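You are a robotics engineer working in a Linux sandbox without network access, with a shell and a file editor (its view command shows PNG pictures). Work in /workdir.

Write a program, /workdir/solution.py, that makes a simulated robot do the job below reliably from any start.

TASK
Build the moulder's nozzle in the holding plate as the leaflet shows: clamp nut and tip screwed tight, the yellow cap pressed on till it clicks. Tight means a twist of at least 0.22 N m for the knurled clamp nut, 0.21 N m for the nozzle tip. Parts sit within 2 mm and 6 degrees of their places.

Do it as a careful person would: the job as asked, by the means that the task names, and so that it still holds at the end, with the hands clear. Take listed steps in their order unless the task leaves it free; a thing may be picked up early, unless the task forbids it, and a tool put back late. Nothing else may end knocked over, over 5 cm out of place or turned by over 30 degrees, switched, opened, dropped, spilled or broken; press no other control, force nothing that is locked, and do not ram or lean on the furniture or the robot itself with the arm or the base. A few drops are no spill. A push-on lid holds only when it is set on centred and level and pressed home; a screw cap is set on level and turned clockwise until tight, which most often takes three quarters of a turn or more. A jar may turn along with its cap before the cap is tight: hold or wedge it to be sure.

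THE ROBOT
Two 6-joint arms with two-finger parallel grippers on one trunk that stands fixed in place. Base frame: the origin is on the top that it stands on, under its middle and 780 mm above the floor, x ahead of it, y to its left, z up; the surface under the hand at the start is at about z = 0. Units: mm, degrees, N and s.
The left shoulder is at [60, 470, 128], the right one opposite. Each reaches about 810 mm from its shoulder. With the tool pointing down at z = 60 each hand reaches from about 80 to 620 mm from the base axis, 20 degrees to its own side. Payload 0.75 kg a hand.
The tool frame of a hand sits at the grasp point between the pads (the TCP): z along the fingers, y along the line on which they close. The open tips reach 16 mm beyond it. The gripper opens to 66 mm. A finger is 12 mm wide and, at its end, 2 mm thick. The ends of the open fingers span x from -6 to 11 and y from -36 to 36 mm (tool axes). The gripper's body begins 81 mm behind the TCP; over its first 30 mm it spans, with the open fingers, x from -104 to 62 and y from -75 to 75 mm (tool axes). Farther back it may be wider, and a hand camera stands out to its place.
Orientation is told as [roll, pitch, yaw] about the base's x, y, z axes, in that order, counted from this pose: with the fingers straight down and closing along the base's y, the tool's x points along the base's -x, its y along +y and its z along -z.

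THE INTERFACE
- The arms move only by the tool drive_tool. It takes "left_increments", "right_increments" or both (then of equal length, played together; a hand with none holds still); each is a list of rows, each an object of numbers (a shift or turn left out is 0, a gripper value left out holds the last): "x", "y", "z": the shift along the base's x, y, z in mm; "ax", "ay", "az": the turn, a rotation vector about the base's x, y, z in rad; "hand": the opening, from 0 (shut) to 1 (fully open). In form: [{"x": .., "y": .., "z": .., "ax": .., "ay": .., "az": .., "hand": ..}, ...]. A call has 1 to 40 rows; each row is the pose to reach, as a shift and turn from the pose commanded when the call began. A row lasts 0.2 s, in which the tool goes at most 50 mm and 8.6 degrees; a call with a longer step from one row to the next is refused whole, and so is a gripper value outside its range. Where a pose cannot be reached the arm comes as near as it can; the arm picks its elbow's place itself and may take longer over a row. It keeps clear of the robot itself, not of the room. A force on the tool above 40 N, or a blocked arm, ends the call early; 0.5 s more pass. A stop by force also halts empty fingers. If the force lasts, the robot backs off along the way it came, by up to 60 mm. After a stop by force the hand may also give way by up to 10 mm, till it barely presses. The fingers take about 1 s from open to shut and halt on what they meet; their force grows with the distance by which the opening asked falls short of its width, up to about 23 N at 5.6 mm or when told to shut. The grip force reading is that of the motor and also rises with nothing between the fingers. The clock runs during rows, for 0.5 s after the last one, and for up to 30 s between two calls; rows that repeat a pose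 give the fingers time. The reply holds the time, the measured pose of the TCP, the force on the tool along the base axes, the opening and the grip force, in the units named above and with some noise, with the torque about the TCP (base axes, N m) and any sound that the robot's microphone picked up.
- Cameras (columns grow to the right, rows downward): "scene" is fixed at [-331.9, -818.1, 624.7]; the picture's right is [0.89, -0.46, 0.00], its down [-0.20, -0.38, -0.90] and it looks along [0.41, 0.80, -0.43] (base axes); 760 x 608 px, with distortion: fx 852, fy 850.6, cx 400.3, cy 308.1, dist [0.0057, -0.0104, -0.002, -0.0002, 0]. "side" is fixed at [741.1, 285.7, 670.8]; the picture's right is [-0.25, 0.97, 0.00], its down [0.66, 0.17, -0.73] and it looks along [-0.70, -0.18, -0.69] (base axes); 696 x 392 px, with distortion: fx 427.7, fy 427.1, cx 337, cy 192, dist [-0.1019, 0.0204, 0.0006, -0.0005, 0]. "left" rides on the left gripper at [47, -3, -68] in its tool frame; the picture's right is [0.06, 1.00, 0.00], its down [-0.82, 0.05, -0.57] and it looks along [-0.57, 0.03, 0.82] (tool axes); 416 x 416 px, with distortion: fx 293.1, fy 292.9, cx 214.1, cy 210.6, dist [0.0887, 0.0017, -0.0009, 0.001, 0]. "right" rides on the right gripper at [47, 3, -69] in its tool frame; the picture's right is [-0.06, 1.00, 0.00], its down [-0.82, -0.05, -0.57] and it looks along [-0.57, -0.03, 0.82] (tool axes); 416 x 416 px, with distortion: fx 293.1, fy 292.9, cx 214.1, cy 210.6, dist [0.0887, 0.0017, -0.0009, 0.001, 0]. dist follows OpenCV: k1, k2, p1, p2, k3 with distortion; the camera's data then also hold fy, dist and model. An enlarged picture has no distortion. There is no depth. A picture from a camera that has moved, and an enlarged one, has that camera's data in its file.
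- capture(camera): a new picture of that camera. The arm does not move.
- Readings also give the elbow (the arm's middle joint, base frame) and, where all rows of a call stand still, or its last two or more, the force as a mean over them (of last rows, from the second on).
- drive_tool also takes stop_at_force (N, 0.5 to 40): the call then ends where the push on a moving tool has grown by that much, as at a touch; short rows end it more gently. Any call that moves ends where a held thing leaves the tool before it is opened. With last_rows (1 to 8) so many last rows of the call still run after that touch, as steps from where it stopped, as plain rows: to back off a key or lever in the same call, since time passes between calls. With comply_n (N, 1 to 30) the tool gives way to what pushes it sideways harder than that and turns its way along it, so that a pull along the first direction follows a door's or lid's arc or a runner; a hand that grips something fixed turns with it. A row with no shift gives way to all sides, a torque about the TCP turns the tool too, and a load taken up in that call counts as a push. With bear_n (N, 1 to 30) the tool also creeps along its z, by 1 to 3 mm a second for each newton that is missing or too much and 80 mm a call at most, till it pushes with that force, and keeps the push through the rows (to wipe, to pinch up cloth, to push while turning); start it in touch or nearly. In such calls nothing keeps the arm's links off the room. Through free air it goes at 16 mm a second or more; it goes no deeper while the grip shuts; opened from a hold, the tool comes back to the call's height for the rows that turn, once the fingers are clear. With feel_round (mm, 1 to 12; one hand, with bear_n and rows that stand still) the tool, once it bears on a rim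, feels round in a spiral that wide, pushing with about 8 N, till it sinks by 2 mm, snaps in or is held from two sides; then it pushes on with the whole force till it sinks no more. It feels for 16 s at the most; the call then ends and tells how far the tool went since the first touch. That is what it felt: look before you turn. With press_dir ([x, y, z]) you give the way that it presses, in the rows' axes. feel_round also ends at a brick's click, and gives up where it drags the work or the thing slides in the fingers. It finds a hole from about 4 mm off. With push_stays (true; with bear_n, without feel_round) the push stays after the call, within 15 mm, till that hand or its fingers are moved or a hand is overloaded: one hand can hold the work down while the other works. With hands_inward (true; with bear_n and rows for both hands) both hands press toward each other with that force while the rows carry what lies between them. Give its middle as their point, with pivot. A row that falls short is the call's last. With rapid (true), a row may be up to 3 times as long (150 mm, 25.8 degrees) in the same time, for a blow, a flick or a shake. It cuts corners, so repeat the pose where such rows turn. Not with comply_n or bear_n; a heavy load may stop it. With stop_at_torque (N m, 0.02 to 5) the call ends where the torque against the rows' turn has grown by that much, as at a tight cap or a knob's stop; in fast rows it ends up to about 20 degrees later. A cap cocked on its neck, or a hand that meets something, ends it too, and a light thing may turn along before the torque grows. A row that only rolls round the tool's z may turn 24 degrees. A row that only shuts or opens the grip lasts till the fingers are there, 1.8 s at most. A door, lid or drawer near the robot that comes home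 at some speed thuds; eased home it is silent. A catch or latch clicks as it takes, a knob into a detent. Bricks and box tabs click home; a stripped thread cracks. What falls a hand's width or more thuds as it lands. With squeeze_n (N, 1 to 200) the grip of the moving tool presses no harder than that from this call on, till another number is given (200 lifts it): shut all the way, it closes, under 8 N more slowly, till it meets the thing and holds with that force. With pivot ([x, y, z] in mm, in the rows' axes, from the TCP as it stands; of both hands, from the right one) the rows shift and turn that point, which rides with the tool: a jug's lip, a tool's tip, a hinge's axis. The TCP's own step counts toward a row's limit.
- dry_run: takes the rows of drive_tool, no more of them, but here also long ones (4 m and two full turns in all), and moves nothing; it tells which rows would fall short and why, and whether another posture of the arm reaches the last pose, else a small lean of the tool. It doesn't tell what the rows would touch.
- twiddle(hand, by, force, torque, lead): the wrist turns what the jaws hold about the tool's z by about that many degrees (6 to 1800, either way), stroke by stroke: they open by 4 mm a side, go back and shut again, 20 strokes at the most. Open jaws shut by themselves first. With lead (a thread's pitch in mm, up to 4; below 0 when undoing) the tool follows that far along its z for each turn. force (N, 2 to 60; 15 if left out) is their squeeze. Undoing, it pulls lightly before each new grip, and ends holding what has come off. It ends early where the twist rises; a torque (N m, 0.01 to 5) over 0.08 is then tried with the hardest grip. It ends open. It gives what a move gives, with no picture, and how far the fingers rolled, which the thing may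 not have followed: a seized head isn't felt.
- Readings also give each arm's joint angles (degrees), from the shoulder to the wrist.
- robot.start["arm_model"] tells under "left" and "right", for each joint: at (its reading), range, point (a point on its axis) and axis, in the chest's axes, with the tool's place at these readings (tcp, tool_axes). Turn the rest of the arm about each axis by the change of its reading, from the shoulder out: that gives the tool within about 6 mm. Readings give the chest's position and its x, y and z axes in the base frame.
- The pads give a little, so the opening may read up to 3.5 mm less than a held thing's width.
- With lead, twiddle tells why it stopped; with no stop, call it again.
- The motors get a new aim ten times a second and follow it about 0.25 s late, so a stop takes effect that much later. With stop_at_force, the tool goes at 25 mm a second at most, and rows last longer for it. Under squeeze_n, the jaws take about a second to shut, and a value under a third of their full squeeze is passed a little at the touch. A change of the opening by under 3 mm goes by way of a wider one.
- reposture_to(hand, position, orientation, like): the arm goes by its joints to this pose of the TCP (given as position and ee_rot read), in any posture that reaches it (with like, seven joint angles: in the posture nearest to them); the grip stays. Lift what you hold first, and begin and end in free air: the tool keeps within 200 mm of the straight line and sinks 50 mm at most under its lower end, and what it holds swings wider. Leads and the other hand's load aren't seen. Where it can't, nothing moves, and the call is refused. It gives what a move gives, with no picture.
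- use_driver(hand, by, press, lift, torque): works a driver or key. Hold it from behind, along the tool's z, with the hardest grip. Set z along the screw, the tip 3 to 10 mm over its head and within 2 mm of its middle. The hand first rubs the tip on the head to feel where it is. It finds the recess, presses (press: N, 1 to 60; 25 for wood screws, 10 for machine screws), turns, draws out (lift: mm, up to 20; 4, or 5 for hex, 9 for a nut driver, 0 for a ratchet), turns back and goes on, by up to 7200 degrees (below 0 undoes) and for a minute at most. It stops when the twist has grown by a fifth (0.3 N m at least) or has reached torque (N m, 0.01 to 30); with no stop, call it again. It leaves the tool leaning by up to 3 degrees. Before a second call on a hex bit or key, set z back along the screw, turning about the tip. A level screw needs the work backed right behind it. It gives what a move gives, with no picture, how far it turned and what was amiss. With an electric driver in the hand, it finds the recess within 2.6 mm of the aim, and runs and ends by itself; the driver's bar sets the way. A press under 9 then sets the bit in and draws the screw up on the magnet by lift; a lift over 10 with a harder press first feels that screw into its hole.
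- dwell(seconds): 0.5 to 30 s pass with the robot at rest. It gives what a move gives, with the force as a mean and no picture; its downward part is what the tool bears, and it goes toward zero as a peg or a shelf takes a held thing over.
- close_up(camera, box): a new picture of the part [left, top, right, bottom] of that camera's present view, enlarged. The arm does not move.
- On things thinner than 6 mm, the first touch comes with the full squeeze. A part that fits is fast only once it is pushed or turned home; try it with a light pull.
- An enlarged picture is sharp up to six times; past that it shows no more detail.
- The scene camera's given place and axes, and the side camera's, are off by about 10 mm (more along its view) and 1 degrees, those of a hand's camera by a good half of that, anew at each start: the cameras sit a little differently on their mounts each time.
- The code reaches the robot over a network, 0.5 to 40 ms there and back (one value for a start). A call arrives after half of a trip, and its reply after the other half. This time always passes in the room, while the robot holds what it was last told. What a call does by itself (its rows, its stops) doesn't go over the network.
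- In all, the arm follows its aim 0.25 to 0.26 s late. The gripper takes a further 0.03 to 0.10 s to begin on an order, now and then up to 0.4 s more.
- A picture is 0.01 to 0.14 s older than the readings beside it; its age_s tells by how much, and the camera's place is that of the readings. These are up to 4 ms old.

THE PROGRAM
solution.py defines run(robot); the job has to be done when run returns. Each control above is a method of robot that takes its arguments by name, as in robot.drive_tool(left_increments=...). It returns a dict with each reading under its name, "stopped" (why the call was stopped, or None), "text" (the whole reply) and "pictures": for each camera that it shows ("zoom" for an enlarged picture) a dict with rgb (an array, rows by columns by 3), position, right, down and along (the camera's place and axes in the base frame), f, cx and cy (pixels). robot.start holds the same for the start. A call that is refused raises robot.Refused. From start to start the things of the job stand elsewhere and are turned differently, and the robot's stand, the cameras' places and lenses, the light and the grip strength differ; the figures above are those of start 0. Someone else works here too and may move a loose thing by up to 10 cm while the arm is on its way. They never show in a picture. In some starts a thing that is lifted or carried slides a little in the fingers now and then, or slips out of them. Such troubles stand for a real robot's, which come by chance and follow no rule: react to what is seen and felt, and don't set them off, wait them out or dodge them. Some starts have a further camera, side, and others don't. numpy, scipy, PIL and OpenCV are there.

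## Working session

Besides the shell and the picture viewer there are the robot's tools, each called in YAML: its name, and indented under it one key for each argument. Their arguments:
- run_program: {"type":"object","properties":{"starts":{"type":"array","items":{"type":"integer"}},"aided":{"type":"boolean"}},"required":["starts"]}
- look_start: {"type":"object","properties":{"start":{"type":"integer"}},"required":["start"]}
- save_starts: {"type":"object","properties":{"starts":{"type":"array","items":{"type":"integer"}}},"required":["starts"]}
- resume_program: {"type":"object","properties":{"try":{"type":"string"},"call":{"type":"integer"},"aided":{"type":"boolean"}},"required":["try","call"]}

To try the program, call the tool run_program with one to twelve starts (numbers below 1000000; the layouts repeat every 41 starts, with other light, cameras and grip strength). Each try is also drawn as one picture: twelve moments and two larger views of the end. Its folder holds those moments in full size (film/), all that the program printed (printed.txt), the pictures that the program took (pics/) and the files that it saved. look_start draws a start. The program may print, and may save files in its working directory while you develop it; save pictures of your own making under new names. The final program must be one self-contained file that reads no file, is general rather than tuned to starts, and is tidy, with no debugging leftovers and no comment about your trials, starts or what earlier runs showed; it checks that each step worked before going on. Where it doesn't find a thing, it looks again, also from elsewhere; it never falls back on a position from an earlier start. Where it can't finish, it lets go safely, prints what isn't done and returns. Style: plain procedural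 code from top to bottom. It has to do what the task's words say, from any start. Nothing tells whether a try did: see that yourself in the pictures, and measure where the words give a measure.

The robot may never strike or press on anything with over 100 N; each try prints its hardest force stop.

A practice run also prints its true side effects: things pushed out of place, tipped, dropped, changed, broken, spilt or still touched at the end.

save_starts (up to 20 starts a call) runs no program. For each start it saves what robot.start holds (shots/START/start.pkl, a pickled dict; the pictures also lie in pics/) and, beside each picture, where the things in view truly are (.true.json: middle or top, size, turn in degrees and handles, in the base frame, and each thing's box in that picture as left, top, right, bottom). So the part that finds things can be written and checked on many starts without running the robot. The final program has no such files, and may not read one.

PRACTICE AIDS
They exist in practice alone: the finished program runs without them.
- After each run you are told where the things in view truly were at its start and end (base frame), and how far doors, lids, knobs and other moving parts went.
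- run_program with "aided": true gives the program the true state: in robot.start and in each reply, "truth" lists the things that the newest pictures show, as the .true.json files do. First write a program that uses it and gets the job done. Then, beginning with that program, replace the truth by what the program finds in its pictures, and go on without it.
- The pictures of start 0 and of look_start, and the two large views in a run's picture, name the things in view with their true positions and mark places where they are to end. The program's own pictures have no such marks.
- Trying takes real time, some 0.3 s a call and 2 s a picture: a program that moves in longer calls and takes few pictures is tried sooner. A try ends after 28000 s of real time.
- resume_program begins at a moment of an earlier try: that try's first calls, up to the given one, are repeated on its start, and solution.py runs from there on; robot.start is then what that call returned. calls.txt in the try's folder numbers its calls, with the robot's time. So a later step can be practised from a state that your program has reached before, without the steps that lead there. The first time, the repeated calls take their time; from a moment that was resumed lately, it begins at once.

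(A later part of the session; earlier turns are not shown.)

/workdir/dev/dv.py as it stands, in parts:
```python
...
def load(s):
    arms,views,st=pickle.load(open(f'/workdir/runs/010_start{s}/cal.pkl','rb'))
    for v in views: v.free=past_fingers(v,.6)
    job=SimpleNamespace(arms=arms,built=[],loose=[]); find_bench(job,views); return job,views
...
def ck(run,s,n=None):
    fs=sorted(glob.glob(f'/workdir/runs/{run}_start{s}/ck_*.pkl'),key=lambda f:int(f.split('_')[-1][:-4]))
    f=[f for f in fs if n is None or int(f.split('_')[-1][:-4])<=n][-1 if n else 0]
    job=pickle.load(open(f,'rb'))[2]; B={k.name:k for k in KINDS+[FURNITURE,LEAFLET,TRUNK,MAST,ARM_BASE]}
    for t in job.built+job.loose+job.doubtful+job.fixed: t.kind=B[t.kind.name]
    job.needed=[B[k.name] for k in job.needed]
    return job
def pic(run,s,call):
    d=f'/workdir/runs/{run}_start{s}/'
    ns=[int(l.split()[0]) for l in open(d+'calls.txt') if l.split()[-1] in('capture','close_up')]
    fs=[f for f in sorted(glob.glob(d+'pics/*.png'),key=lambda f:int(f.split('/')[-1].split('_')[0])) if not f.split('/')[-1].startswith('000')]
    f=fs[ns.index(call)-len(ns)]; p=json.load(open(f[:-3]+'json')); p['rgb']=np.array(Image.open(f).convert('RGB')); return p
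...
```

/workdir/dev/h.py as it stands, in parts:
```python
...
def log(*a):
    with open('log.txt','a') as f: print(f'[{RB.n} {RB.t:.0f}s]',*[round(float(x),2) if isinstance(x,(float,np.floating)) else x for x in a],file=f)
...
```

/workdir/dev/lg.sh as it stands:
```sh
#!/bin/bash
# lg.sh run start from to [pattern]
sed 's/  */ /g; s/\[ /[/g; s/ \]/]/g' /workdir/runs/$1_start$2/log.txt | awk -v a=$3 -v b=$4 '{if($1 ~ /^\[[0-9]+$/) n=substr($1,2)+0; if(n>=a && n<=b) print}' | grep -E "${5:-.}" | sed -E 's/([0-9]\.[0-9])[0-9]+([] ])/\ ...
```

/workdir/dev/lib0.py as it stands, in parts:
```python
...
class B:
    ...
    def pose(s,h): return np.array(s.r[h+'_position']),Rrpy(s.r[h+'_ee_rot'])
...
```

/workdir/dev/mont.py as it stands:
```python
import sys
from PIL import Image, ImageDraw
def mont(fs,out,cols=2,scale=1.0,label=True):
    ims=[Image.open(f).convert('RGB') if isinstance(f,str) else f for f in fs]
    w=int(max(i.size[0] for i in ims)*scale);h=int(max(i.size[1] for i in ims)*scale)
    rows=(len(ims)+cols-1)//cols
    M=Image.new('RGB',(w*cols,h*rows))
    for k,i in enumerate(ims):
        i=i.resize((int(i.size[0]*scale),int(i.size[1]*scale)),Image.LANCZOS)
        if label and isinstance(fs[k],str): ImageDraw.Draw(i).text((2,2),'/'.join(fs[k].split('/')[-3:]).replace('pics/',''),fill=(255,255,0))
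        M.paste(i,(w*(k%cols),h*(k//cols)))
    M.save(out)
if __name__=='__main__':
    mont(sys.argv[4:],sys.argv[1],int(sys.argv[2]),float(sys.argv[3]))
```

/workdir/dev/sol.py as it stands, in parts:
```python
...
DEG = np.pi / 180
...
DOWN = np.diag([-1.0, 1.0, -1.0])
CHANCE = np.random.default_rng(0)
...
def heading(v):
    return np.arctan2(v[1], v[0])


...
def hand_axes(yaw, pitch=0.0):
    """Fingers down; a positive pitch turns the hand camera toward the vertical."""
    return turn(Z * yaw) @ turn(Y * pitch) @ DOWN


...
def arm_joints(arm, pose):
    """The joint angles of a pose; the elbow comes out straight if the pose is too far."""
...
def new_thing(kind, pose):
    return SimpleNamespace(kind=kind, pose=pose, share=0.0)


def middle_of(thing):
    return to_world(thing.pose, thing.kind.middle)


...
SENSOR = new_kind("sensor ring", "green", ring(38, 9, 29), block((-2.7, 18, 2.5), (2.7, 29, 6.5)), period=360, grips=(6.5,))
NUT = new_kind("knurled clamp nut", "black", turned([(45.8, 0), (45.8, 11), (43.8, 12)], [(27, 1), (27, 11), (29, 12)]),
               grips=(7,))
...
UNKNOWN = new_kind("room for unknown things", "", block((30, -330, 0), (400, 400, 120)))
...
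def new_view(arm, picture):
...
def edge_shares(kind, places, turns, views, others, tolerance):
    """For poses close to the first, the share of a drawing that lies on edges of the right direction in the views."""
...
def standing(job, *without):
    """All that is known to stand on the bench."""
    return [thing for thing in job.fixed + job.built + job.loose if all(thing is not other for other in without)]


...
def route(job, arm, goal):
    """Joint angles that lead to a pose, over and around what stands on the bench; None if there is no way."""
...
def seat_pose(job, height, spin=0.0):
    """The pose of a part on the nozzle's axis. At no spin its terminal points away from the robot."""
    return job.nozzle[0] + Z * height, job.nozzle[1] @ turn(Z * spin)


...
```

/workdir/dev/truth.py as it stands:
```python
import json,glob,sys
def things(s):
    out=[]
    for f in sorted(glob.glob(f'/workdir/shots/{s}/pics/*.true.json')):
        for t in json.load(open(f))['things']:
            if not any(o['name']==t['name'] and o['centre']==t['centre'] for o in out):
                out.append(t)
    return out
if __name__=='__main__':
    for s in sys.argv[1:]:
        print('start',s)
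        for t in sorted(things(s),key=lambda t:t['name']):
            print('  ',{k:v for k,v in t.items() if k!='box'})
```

```bash
cd /workdir/dev && cat dv.py | head -40; cat > q4.py <<'EOF'
import sol,time
from sol import *
import dv
sol.DBG=lambda *a,**k:None
job=dv.ck('023',8,210)
a=job.arms[1]
a.q=arm_joints(a,(np.array([286.8,-267.0,59.8]),Rotation.from_euler('xyz',[6.8,15.1,88.9],degrees=True).as_matrix()@DOWN))
job.fixed=job.fixed+[new_thing(UNKNOWN,(0*Z,np.eye(3)))]
for g in [(250,-250,230),(200,-200,220)]:
    t=time.time(); w=route(job,a,(np.array(g,float),hand_axes(0,.4))); print(w is not None,time.time()-t)
print([(t.kind.name,middle_of(t).round(),round(t.share,2)) for t in job.loose+job.doubtful if t.kind.name=='mixing element'])
import truth
print([(t['centre']) for t in truth.things(8) if 'elem' in t['name']])
EOF
OMP_NUM_THREADS=1 timeout 100 python3 q4.py; cd ..; dev/lg.sh 023 8 0 222 "WANT mix|^ "
```

```text
import sys,pickle,time; sys.path.insert(0,'/workdir/dev')
from sol import *
import sol, truth
from mont import mont
from PIL import Image
np.set_printoptions(precision=2,suppress=True,linewidth=170)
BYNAME={k.name:k for k in KINDS}
def draw(view,things,text='',others=(),gain=1.0,sc=1):
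    im=np.clip(255*(view.rgb/255.)**(1/gain),0,255).astype(np.uint8)
    im=cv2.resize(im,None,fx=sc,fy=sc,interpolation=cv2.INTER_CUBIC)
    for kind,pose in things:
        p,_=seen_edges(view,kind,pose,others)
        for u in (project(view,to_world(pose,p))+.5)*sc-.5: cv2.circle(im,tuple(int(x) for x in (u*16).round()),14,(255,0,0),-1,cv2.LINE_AA,4)
    cv2.putText(im,text,(3,13),0,.45,(255,255,0),1)
    return Image.fromarray(im)
def true_pose(t):
    k=BYNAME[t['name']]; R=turn(Z*t['yaw']*DEG); c=np.array(t['centre'],float)
    return c-R@np.array([0,{'heater band':4,'sensor ring':5}.get(k.name,0),k.height/2]),R

def load(s):
    arms,views,st=pickle.load(open(f'/workdir/runs/010_start{s}/cal.pkl','rb'))
    for v in views: v.free=past_fingers(v,.6)
    job=SimpleNamespace(arms=arms,built=[],loose=[]); find_bench(job,views); return job,views
ST=(0,2,3,4,6,14,15,16,18,19,30,36)
def nearest_true(s,th):
    T=[t for t in truth.things(s%41) if t['name'] in BYNAME]
    t=min(T,key=lambda t:length(np.array(t['centre'])-middle_of(th))); return t,length(np.array(t['centre'])-middle_of(th))

def crop(v,th,text,others=(),size=230):
    im=np.array(draw(v,[(th.kind,th.pose)],'',others,1.4,4)); c=(project(v,middle_of(th))+.5)*4; h=max(90,4*1.25*th.kind.size*v.f/length(v.pose[0]-middle_of(th)))
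    im=cv2.resize(cv2.getRectSubPix(im,(int(2*h),)*2,tuple(c)),(size,size),interpolation=cv2.INTER_AREA); cv2.putText(im,text,(3,13),0,.42,(255,255,0),1); return Image.fromarray(im)

import glob,json,re,ast
def ck(run,s,n=None):
    fs=sorted(glob.glob(f'/workdir/runs/{run}_start{s}/ck_*.pkl'),key=lambda f:int(f.split('_')[-1][:-4]))
    f=[f for f in fs if n is None or int(f.split('_')[-1][:-4])<=n][-1 if n else 0]
    job=pickle.load(open(f,'rb'))[2]; B={k.name:k for k in KINDS+[FURNITURE,LEAFLET,TRUNK,MAST,ARM_BASE]}
    for t in job.built+job.loose+job.doubtful+job.fixed: t.kind=B[t.kind.name]
    job.needed=[B[k.name] for k in job.needed]
    return job
 mixing element 0.41 [191. 10. 11.] 7 
 mixing element 0.26 [27. -174. 9.] 18 
 nozzle tip 0.16 [130. 2. 16.] 170 
 mixing element 0.18 [188. -263. 13.] 12 
 mixing element 0.15 [187. -249. 10.] 18 16
[131 224s] WANT mixing element [190.82 9.64 0.] 0.0 0.41
[156 265s] WANT mixing element [186.85 -64.62 0.] 0.0 0.38
[180 302s] WANT mixing element [290.97 -232.99 8.] 0.0 0.33
[189 320s] WANT mixing element [29.4 -173.09 0.] 0.0 0.72Traceback (most recent call last):
  File "/workdir/dev/q4.py", line 5, in <module>
    job=dv.ck('023',8,210)
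  File "/workdir/dev/dv.py", line 39, in ck
    job.needed=[B[k.name] for k in job.needed]
                                   ^^^^^^^^^^
AttributeError: 'types.SimpleNamespace' object has no attribute 'needed'
```

```bash
cd /workdir/dev && sed -i '/job.needed/d' dv.py; OMP_NUM_THREADS=1 timeout 100 python3 q4.py; tail -12 dv.py
```

```text
False 1.4280083179473877
False 1.5310900211334229
[('mixing element', array([ 291., -233.,   17.]), 0.0), ('mixing element', array([ 188., -263.,   13.]), np.float64(0.18)), ('mixing element', array([ 187., -249.,   10.]), np.float64(0.15))]
[[23.0, -175.0, 9.0], [181.0, -68.0, 9.0], [186.0, 7.0, 9.0], [284.0, -237.0, 17.0]]
    fs=sorted(glob.glob(f'/workdir/runs/{run}_start{s}/ck_*.pkl'),key=lambda f:int(f.split('_')[-1][:-4]))
    f=[f for f in fs if n is None or int(f.split('_')[-1][:-4])<=n][-1 if n else 0]
    job=pickle.load(open(f,'rb'))[2]; B={k.name:k for k in KINDS+[FURNITURE,LEAFLET,TRUNK,MAST,ARM_BASE]}
    for t in job.built+job.loose+job.doubtful+job.fixed: t.kind=B[t.kind.name]
    return job
def pic(run,s,call):
    d=f'/workdir/runs/{run}_start{s}/'
    ns=[int(l.split()[0]) for l in open(d+'calls.txt') if l.split()[-1] in('capture','close_up')]
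    fs=[f for f in sorted(glob.glob(d+'pics/*.png'),key=lambda f:int(f.split('/')[-1].split('_')[0])) if not f.split('/')[-1].startswith('000')]
    f=fs[ns.index(call)-len(ns)]; p=json.load(open(f[:-3]+'json')); p['rgb']=np.array(Image.open(f).convert('RGB')); return p
sol.DBG=lambda *a,**k: print(*[x for x in a if not hasattr(x,'rgb') and not isinstance(x,list)]) if VERB[0] else None
VERB=[1]
```

```bash
cd /workdir/dev && cat > q5.py <<'EOF'
from dv import *
for s in (0,6,14,16,17,19,20,30,33,36,5):
    fs=sorted(glob.glob(f'/workdir/runs/023_start{s}/ck_*.pkl'),key=lambda f:int(f.split('_')[-1][:-4]))
    J=[pickle.load(open(f,'rb'))[2] for f in fs]
    print(s,np.array([j.nozzle[0][2]-20 for j in J]).round(1),'plate yaw',round(heading(J[0].nozzle[1][:,0])/DEG,1),'mats',round(heading(J[0].mats.pose[1][:,0])/DEG,1))
EOF
python3 q5.py; python3 mont.py a.png 4 0.9 ../runs/023_start30/fits/0419* ../runs/023_start30/fits/0429* ../runs/023_start30/fits/0433* ../runs/023_start30/fits/0569*  ../runs/023_start17/fits/0234*; cd ..; for s in 0 14 20 5; do dev/lg.sh 023 $s 0 999 "stroke|rolled|twists" | awk '{if($3=="stroke") printf "%s z%s>", $4,$NF; else if($3=="rolled") printf "%s (%d,%s) | ",$NF,$5,$7; else print "T" $NF}'; done
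```

```text
0 [ 0.  -2.5 -1.  -1.3 -0.6 -1.4 -0.7 -0.2  0.5  0.1  0.2  0.4  1.1 -0.3 -0.3] plate yaw -91.2 mats -0.0
6 [ 0.  -1.5 -1.6 -1.4 -1.7 -1.5 -1.7  1.2  0.6  0.1  0.   0.4  0.4  0.   0.5] plate yaw -89.4 mats -0.2
14 [ 0.  -1.4 -1.8 -0.8 -0.7 -1.2 -0.4 -0.3  0.2 -0.4  0.3 -0.4 -0.1 -0.6  0.2] plate yaw -90.6 mats -0.4
16 [ 0.  -0.4  0.7 -1.4 -1.2 -1.5 -2.3  1.2  1.5  0.3  1.   0.3 -0.1 -0.9  0. ] plate yaw -91.3 mats -0.6
17 [ 0.  -2.5 -1.9 -1.9 -1.7 -1.3 -1.5] plate yaw -89.2 mats 0.5
19 [ 0.  -0.9  0.1  0.3  0.7  0.6 -1.1  1.5  2.5  0.8  1.3 -1.   1.8  1.5  1.3] plate yaw -88.2 mats -0.0
20 [ 0.  -3.8 -4.2 -1.5 -1.8 -2.1 -1.9  0.7 -1.2 -1.9 -1.1 -1.3 -0.2 -1.9  0.6] plate yaw -91.4 mats 0.8
30 [ 0.  -2.6 -1.9 -1.5 -1.8 -1.4 -1.9 -0.8 -0.2 -0.8  0.   1.5] plate yaw -164.3 mats 0.2
33 [ 0.  -1.5 -1.6 -1.  -1.7 -0.9 -0.6 -0.6  0.8  0.6  0.6  1.  -0.3  0.4 -0. ] plate yaw -5.5 mats 0.3
36 [ 0.  -2.2 -1.5 -1.5 -1.  -1.6 -1.5 -0.3  0.7  0.5  0.8  0.9  0.4  0.6  0.2] plate yaw -89.7 mats 0.5
5 [ 0.  -1.8 -1.7 -1.4 -1.8 -1.4 -1.4  0.6  0.2  0.1 -0.1 -0.7 -0.2 -0.2  0.5] plate yaw -89.8 mats 0.2
44.2 z0.0]>-0.7] (238,43.5) | 45.5 z0.5]>0.0] (238,45.4) | 45.4 z2.6]>2.9] (238,43.3) | 45.2 z-1.6]>-0.3] (238,45.5) | 45.3 z0.5]>1.6] (238,43.8) | 45.6 z-1.]>-0.1] (238,45.5) | 45.7 z0.27]>1.4] (48,43.4) | T0.43]
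32.0 z0.63]>0.4] (238,32.3) | 31.7 z-0.5]>-0.5] (238,31.9) | 32.0 z-0.7]>-0.5] (238,32.3) | 32.0 z-0.29]>-0.4] (238,32.5) | 31.9 z-0.23]>-0.0] (238,32.2) | 31.7 z0.57]>0.4] (238,32.3) | 32.3 z-0.1]>-0.1] (11,32.3) | T0.56]
44.2 z-4.11]>-3.1] (239,43.9) | 45.5 z-1.4]>-0.6] (238,28.1) | 44.3 z-3.1]>0.3] (238,43.5) | 45.5 z-0.6]>5.3] (168,32.7) | 45.5 z-0.8]>5.9] (145,32.9) | 43.6 z-0.9]>5.3] (149,33.9) | 45.7 z-2.0]>5.5] (160,33.4) | 45.8 z-0.8]>6.1] (160,34.4) | 44.0 z-2.5]>0.5] (139,43.7) | T0.04]
43.6 z-3.]>-3.] (9,44.1) | T0.61]
32.0 z-0.3]>-1.0] (239,32.1) | 32.2 z-4.0]>-2.5] (239,32.3) | 31.9 z-1.7]>-1.2] (239,32.2) | 31.8 z-0.0]>0.4] (239,32.2) | 31.8 z-0.9]>-0.7] (239,32.2) | 31.9 z-3.5]>-2.1] (239,32.2) | 32.0 z-2.11]>-1.6] (12,32.0) | T0.51]
44.8 z-5.14]>-11.5] (239,43.6) | 45.6 z-3.4]>-1.9] (239,45.8) | 45.2 z-2.0]>-0.9] (239,43.3) | 45.5 z-1.6]>-1.0] (239,45.6) | 45.4 z-3.9]>-2.0] (239,43.6) | 45.4 z-0.2]>-0.7] (238,45.8) | 45.1 z-4.2]>-3.3] (25,43.9) | T0.46]
32.0 z0.9]>-0.6] (239,32.0) | 31.8 z-2.3]>-3.2] (239,32.0) | 31.9 z-3.5]>-4.7] (239,32.3) | 31.7 z-0.5]>-2.0] (239,32.2) | 32.0 z-1.2]>-3.2] (239,32.0) | 31.8 z-3.3]>-4.1] (239,32.2) | 31.9 z-1.0]>-1.2] (8,31.9) | T0.5]
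45.4 z-1.3]>-1.1] (238,44.1) | 45.1 z-1.8]>-0.5] (238,45.1) | 45.7 z2.6]>4.8] (153,34.5) | 43.8 z-0.0]>-2.7] (239,44.0) | 45.5 z-0.13]>-1.4] (239,45.5) | 45.5 z0.1]>0.3] (238,43.6) | 45.5 z-0.0]>0.2] (121,45.5) | T0.42]
32.0 z-2.2]>-1.4] (238,32.3) | 32.0 z0.3]>-0.0] (238,32.1) | 32.0 z-1.2]>-0.8] (238,32.0) | 31.9 z1.3]>2.8] (238,32.4) | 32.1 z0.8]>0.4] (238,31.8) | 31.8 z-0.1]>0.5] (238,32.3) | 32.1 z-1.89]>-1.7] (11,32.1) | T0.53]Traceback (most recent call last):
  File "/workdir/dev/mont.py", line 14, in <module>
    mont(sys.argv[4:],sys.argv[1],int(sys.argv[2]),float(sys.argv[3]))
    ~~~~^^^^^^^^^^^^^^^^^^^^^^^^^^^^^^^^^^^^^^^^^^^^^^^^^^^^^^^^^^^^^^
  File "/workdir/dev/mont.py", line 4, in mont
    ims=[Image.open(f).convert('RGB') if isinstance(f,str) else f for f in fs]
         ~~~~~~~~~~^^^
    fp = builtins.open(filename, "rb")
FileNotFoundError: [Errno 2] No such file or directory: '../runs/023_start30/fits/0419*'
```

View /workdir/dev/a.png

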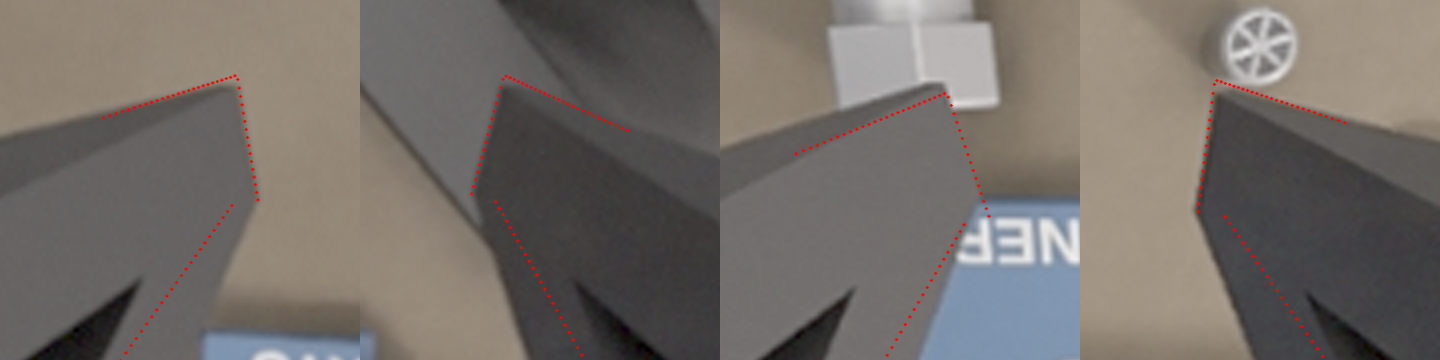

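```bash
cd /workdir && grep -l crack runs/023*/replies.txt; grep -ohE "heard[^]]*" runs/023*/replies.txt | sort | uniq -c; for s in 0 6 14 16 19 20 30 33 36 5; do dev/lg.sh 023 $s 0 999 | awk '/CHECKPOINT/{k=$4} (k=="heater"||k=="sensor") && $3=="grip" && $5=="lean"{printf "%s%s:",substr($4,1,1),$6} (k=="heater"||k=="sensor") && $3=="seat"{printf "%s ",$NF} (k=="heater"||k=="sensor") && $3=="spin"{printf "(%s) ",$NF} (k=="nozzle"||k=="knurled"||k=="tip") && $3=="depth"{d=d" "$4} END{print " | depths",d}'; done; dev/lg.sh 023 17 0 100 | tail -22 | cut -c1-90; dev/lg.sh 023 20 0 999 | grep -B6 -A3 SETBACK | cut -c1-90
```

```text
      9 heard: snap'
l0.0:4.71 (5.6) (-5.7) (1.2) l0.0:4.59 (4.8) (-2.5) l0.0:0.0 l0.0:-0.43  | depths  11.45 23.85 0.71 3.69 9.54
l0.0:-1.91 l0.0:1.63 l0.0:-1.13 l0.0:0.71  | depths  10.77 24.91 4.82 9.9
l9.0:-2.18 l9.0:-3.98 (-3.2) (0.7) l0.0:-1.57 l9.0:-10.85 (-11.2) (-1.5)  | depths  10.87 25.07 0.52 4.11 10.03
l0.0:0.09 l0.0:-0.27 l0.0:-1.37 l0.0:-1.55  | depths  10.44 22.02 3.95 8.54
l9.0:1.7 l9.0:-2.0 l9.0:5.93 (7.2) (1.2) l9.0:-0.7  | depths  10.26 22.66 0.44 3.79 8.66
l9.0:-0.09 l9.0:3.07 (2.3) l9.0:-1.88 l9.0:-0.8  | depths  10.79 27.28 5.65 9.65
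l0.0:-4.83 (-5.2) (-0.3) l0.0:3.83 4.19 (3.2) (-3.4) (-1.6) l0.0:0.11 l0.0:1.19  | depths  -1.09 10.74 29.94
l0.0:0.11 l0.0:-1.19 l0.0:-1.14 l0.0:1.74  | depths  11.45 26.15 4.18 9.49
l0.0:-1.36 l0.0:1.86 l0.0:-0.11 l0.0:-0.26  | depths  10.79 25.28 4.11 10.78
l0.0:l0.0:-0.2 l0.0:-0.59 l0.0:-4.65 (-3.1) (0.5) l0.0:l0.0:-1.97  | depths  10.93 24.0 3.31 7.72
[60 125s] load 0.70 k0 [0.14 0.1 -0.6] [-0.0 0.3 0.0] 27.1
[61 125s] nozzle r [0.] [0. 0. 0.]
[61 125s] SETBACK the nozzle isn't where it was
[61 125s] set down [209.86 33.58 17.8] 90.0
[63 131s] load 0.77 k0 [-0.77 -0.4 1.6] [-0.1 -0.6 -0.3] 27.1
[73 151s] WANT nozzle body [212.58 40.52 15.7] 91.5 0.49
[73 151s] grip left lean 45.0 0.71 room 8.27 4.0 0.32
[76 158s] pick 0.75 [0.49 0.6 0.3]
[78 162s] grip miss [1.09 -0.74 -0.1]
[81 165s] load 0.68 k0 [0.32 0.3 0.9] [0.3 0.9 -0.4] 26.9
[83 171s] load 0.73 k0 [0.19 -0.3 0.3] [0.2 0.1 -0.0] 26.9
[84 171s] nozzle l [0.6] [0.64 0.17 -0.3]
[87 177s] settled [0.44 -0.04 4.4] 0.28
[88 178s] down 12.0 [-0.25 0.31 -12.2] 0.06
[89 180s] depth 12.25 0.0 
[94 219s] nozzle l [0.7] [-2.96 -2.06 -2.1]
[94 219s] seat 0.44 off 1.0 [0.46 1.0 1.3] -0.66
[95 220s] CHECKPOINT melt filter
[95 220s] WANT melt filter [145.21 169.99 0.] 0.0 0.49
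[95 220s] grip left lean 0.0 0.0 room 9.0 0.18 0.01
[98 225s] pick 0.68 [-0.47 0.0 -0.6]
[99 228s] grip miss [-0.68 -0.27 -0.8]
[486 912s] grip right lean 18.0 0.31 room 8.08 1.2 0.44
[490 926s] pick 0.69 [1.7 4.94 1.0]
[491 928s] grip miss [0.1 0.73 1.28]
[494 931s] load 0.58 k0 [-0.3 0.03 0.0] [0.1 -0.2 -0.7] 31.5
[496 934s] load 0.57 k0 [0.25 -0.3 0.1] [0.3 0.7 0.8] 31.5
[497 934s] nozzle r [0. 0.2 0.3 0.] [-1.32 2.34 1.7]
[497 934s] SETBACK the nozzle isn't where it was
[499 935s] load 0.60 k0 [-1.6 0.27 1.4] [-0.5 -1.1 -0.8] 31.5
[500 935s] nozzle r [0. 0.3 0.6 0.] [-1.28 1.88 1.0]
[503 941s] settled [0.05 -0.12 5.0] 0.34
```

```bash
cd /workdir && for s in 6 5; do dev/lg.sh 023 $s 0 999 | grep -B5 SETBACK | cut -c1-90; done;  for s in 16 8; do dev/lg.sh 023 $s 0 999 | grep -B15 "doesn't go" | grep -v load | cut -c1-90; done
```

```text
[157 279s] WANT mixing element [402.64 -82.79 8.9] 87.0 0.47
[157 279s] grip right lean 54.0 -0.81 room 9.0 2.49 0.46
[160 284s] pick 0.60 [1.03 0.4 -2.5]
[165 294s] grip miss [4.07 -1.76 -5.2]
[165 294s] opening 34.9
[167 296s] SETBACK the fingers didn't get hold of it
[88 161s] WANT mixing element [315.62 -77.91 8.] 0.0 0.43
[88 161s] grip left lean 18.0 -0.31 room 9.0 0.89 0.03
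[91 166s] pick 0.70 [-0.41 0.1 -1.0]
[96 175s] grip miss [2.86 -1.46 3.2]
[96 175s] opening 33.6
[98 177s] SETBACK the fingers didn't get hold of it
--
[213 365s] CHECKPOINT heater band
[213 365s] WANT heater band [345.21 292.93 8.] 0.0 0.42
[213 365s] grip left lean 0.0 0.0 room 9.0 0.08 0.32
[216 369s] pick 0.69 [-1.2 -0.41 -0.9]
[219 375s] grip miss [-0.7 -0.5 0.63]
[221 379s] SETBACK it slipped out of the fingers
--
[348 612s] WANT heater band [332.37 348.82 8.] 0.0 0.35
[348 612s] grip left lean 0.0 0.0 room 9.0 0.34 0.32
[351 629s] pick 0.72 [-1.21 0.9 -0.8]
[354 635s] grip miss [0.84 0.74 0.3]
[355 636s] opening 45.2
[357 639s] SETBACK the fingers didn't get hold of it
[71 134s] nozzle l [0.5] [0.07 -0.04 1.0]
[75 141s] settled [0.09 0.08 6.1] 0.34
[76 143s] down 7.0 [-0.37 -2. -3.3] 0.71
[77 144s] depth 3.69 0.0 
[81 147s] nozzle l [0.5] [-0.32 -0.03 0.2]
[84 152s] settled [-0.06 -0.25 4.8] 0.49
[85 154s] down 7.0 [0.49 -1.61 -3.7] 0.58
[86 156s] depth 3.76 0.0 
[90 158s] nozzle l [0.5] [0.32 0.04 -0.1]
[96 168s] settled [-1.34 -0.57 3.2] 0.28
[97 170s] down 7.0 [-0.96 0.31 -3.7] 0.73
[98 171s] depth 3.77 0.0 
[100 174s] SETBACK it doesn't go on
[77 144s] nozzle l [0.6] [0.88 1.56 1.0]
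[79 148s] settled [-0.46 -0.08 3.1] 0.21
[80 149s] down 9.05 [0.09 0.0 -4.1] 0.6
[81 151s] depth 4.13 -0.1 
[84 153s] nozzle l [0.6] [-0.01 0.3 0.12]
[85 154s] settled [0.63 -0.36 4.9] 0.35
[86 156s] down 9.05 [-0.31 -0.1 -4.] 0.69
[87 158s] depth 4.0 0.0 
[90 159s] nozzle l [0.6] [0.05 -0.18 -0.2]
[95 167s] settled [0.16 0.69 5.2] 0.13
[96 169s] down 9.05 [0.25 -1.9 -3.7] 0.72
[97 171s] depth 3.85 0.0 
[99 173s] SETBACK it doesn't go on
```

```bash
cd /workdir/dev && cat >> dv.py <<'EOF'
def replay_view(run,s,call,job):
    """view of a picture call, with the arm that moved last"""
    last=None
    for l in open(f'/workdir/runs/{run}_start{s}/replies.txt'):
        if int(l.split()[0])>call: break
        if '_increments' in l: last=l
    arm=job.arms['right_inc' in last]; v=ast.literal_eval(re.search(r'\(\[.*?\)',last)[0])
    arm.q=arm_joints(arm,(np.array(v[0]),Rotation.from_euler('xyz',v[1],degrees=True).as_matrix()@DOWN)); arm.opening=v[4]
    return new_view(arm,pic(run,s,call))
def entries(run,s,pat):
    cur=None
    for l in open(f'/workdir/runs/{run}_start{s}/log.txt'):
        if 'CHECKPOINT' in l: cur=l.split('CHECKPOINT')[1].strip()
        if l[0]=='[' and re.search(pat,l): yield int(l[1:].split()[0]),cur,l
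EOF
cat > q6.py <<'EOF'
from dv import *
for s in (0,14,20,30,5):
  for c,cur,l in list(entries('023',s,r'\] nozzle |came down')):
    if 'came' not in l: prev=c; continue
    if cur!='knurled clamp nut': continue
    job=ck('023',s,c); job.built.append(new_thing(NUT,seat_pose(job,102))); v=replay_view('023',s,prev,job)
    marks=job.built[1:2]+job.built[-3:]; out=[]
    for z in range(-6,5):
        shift=Z*(20+z-job.nozzle[0][2])
        for sc,tol in (2.5,.9),(1,.4),(.4,.2),(.2,.15):
            shifts=shift+np.r_[[0*Z],CHANCE.normal(0,sc,(300,3))*[1,1,0]]
            sh=np.mean([edge_shares(p.kind,p.pose[0]+shifts,np.array([p.pose[1]]*len(shifts)),[v],standing(job,p),tol) for p in marks],0); shift=shifts[sh.argmax()]
        out.append(sh.max())
    print(s,prev,v.arm.side,np.array(out)); break
EOF
OMP_NUM_THREADS=1 timeout 300 python3 q6.py;  python3 mont.py a.png 4 0.9 ../runs/023_start30/fits/0429* ../runs/023_start30/fits/0433* ../runs/023_start30/fits/0569*  ../runs/023_start17/fits/0234*
```

```text
0 374 left [0.2  0.21 0.22 0.24 0.28 0.29 0.37 0.39 0.35 0.31 0.32]
14 337 right [0.32 0.32 0.34 0.32 0.35 0.34 0.35 0.42 0.39 0.36 0.35]
20 327 left [0.39 0.41 0.42 0.48 0.46 0.42 0.42 0.41 0.4  0.39 0.39]
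30 433 left [0.39 0.4  0.41 0.41 0.41 0.39 0.39 0.38 0.36 0.34 0.3 ]
5 408 left [0.25 0.27 0.29 0.3  0.33 0.34 0.4  0.4  0.36 0.34 0.35]
```

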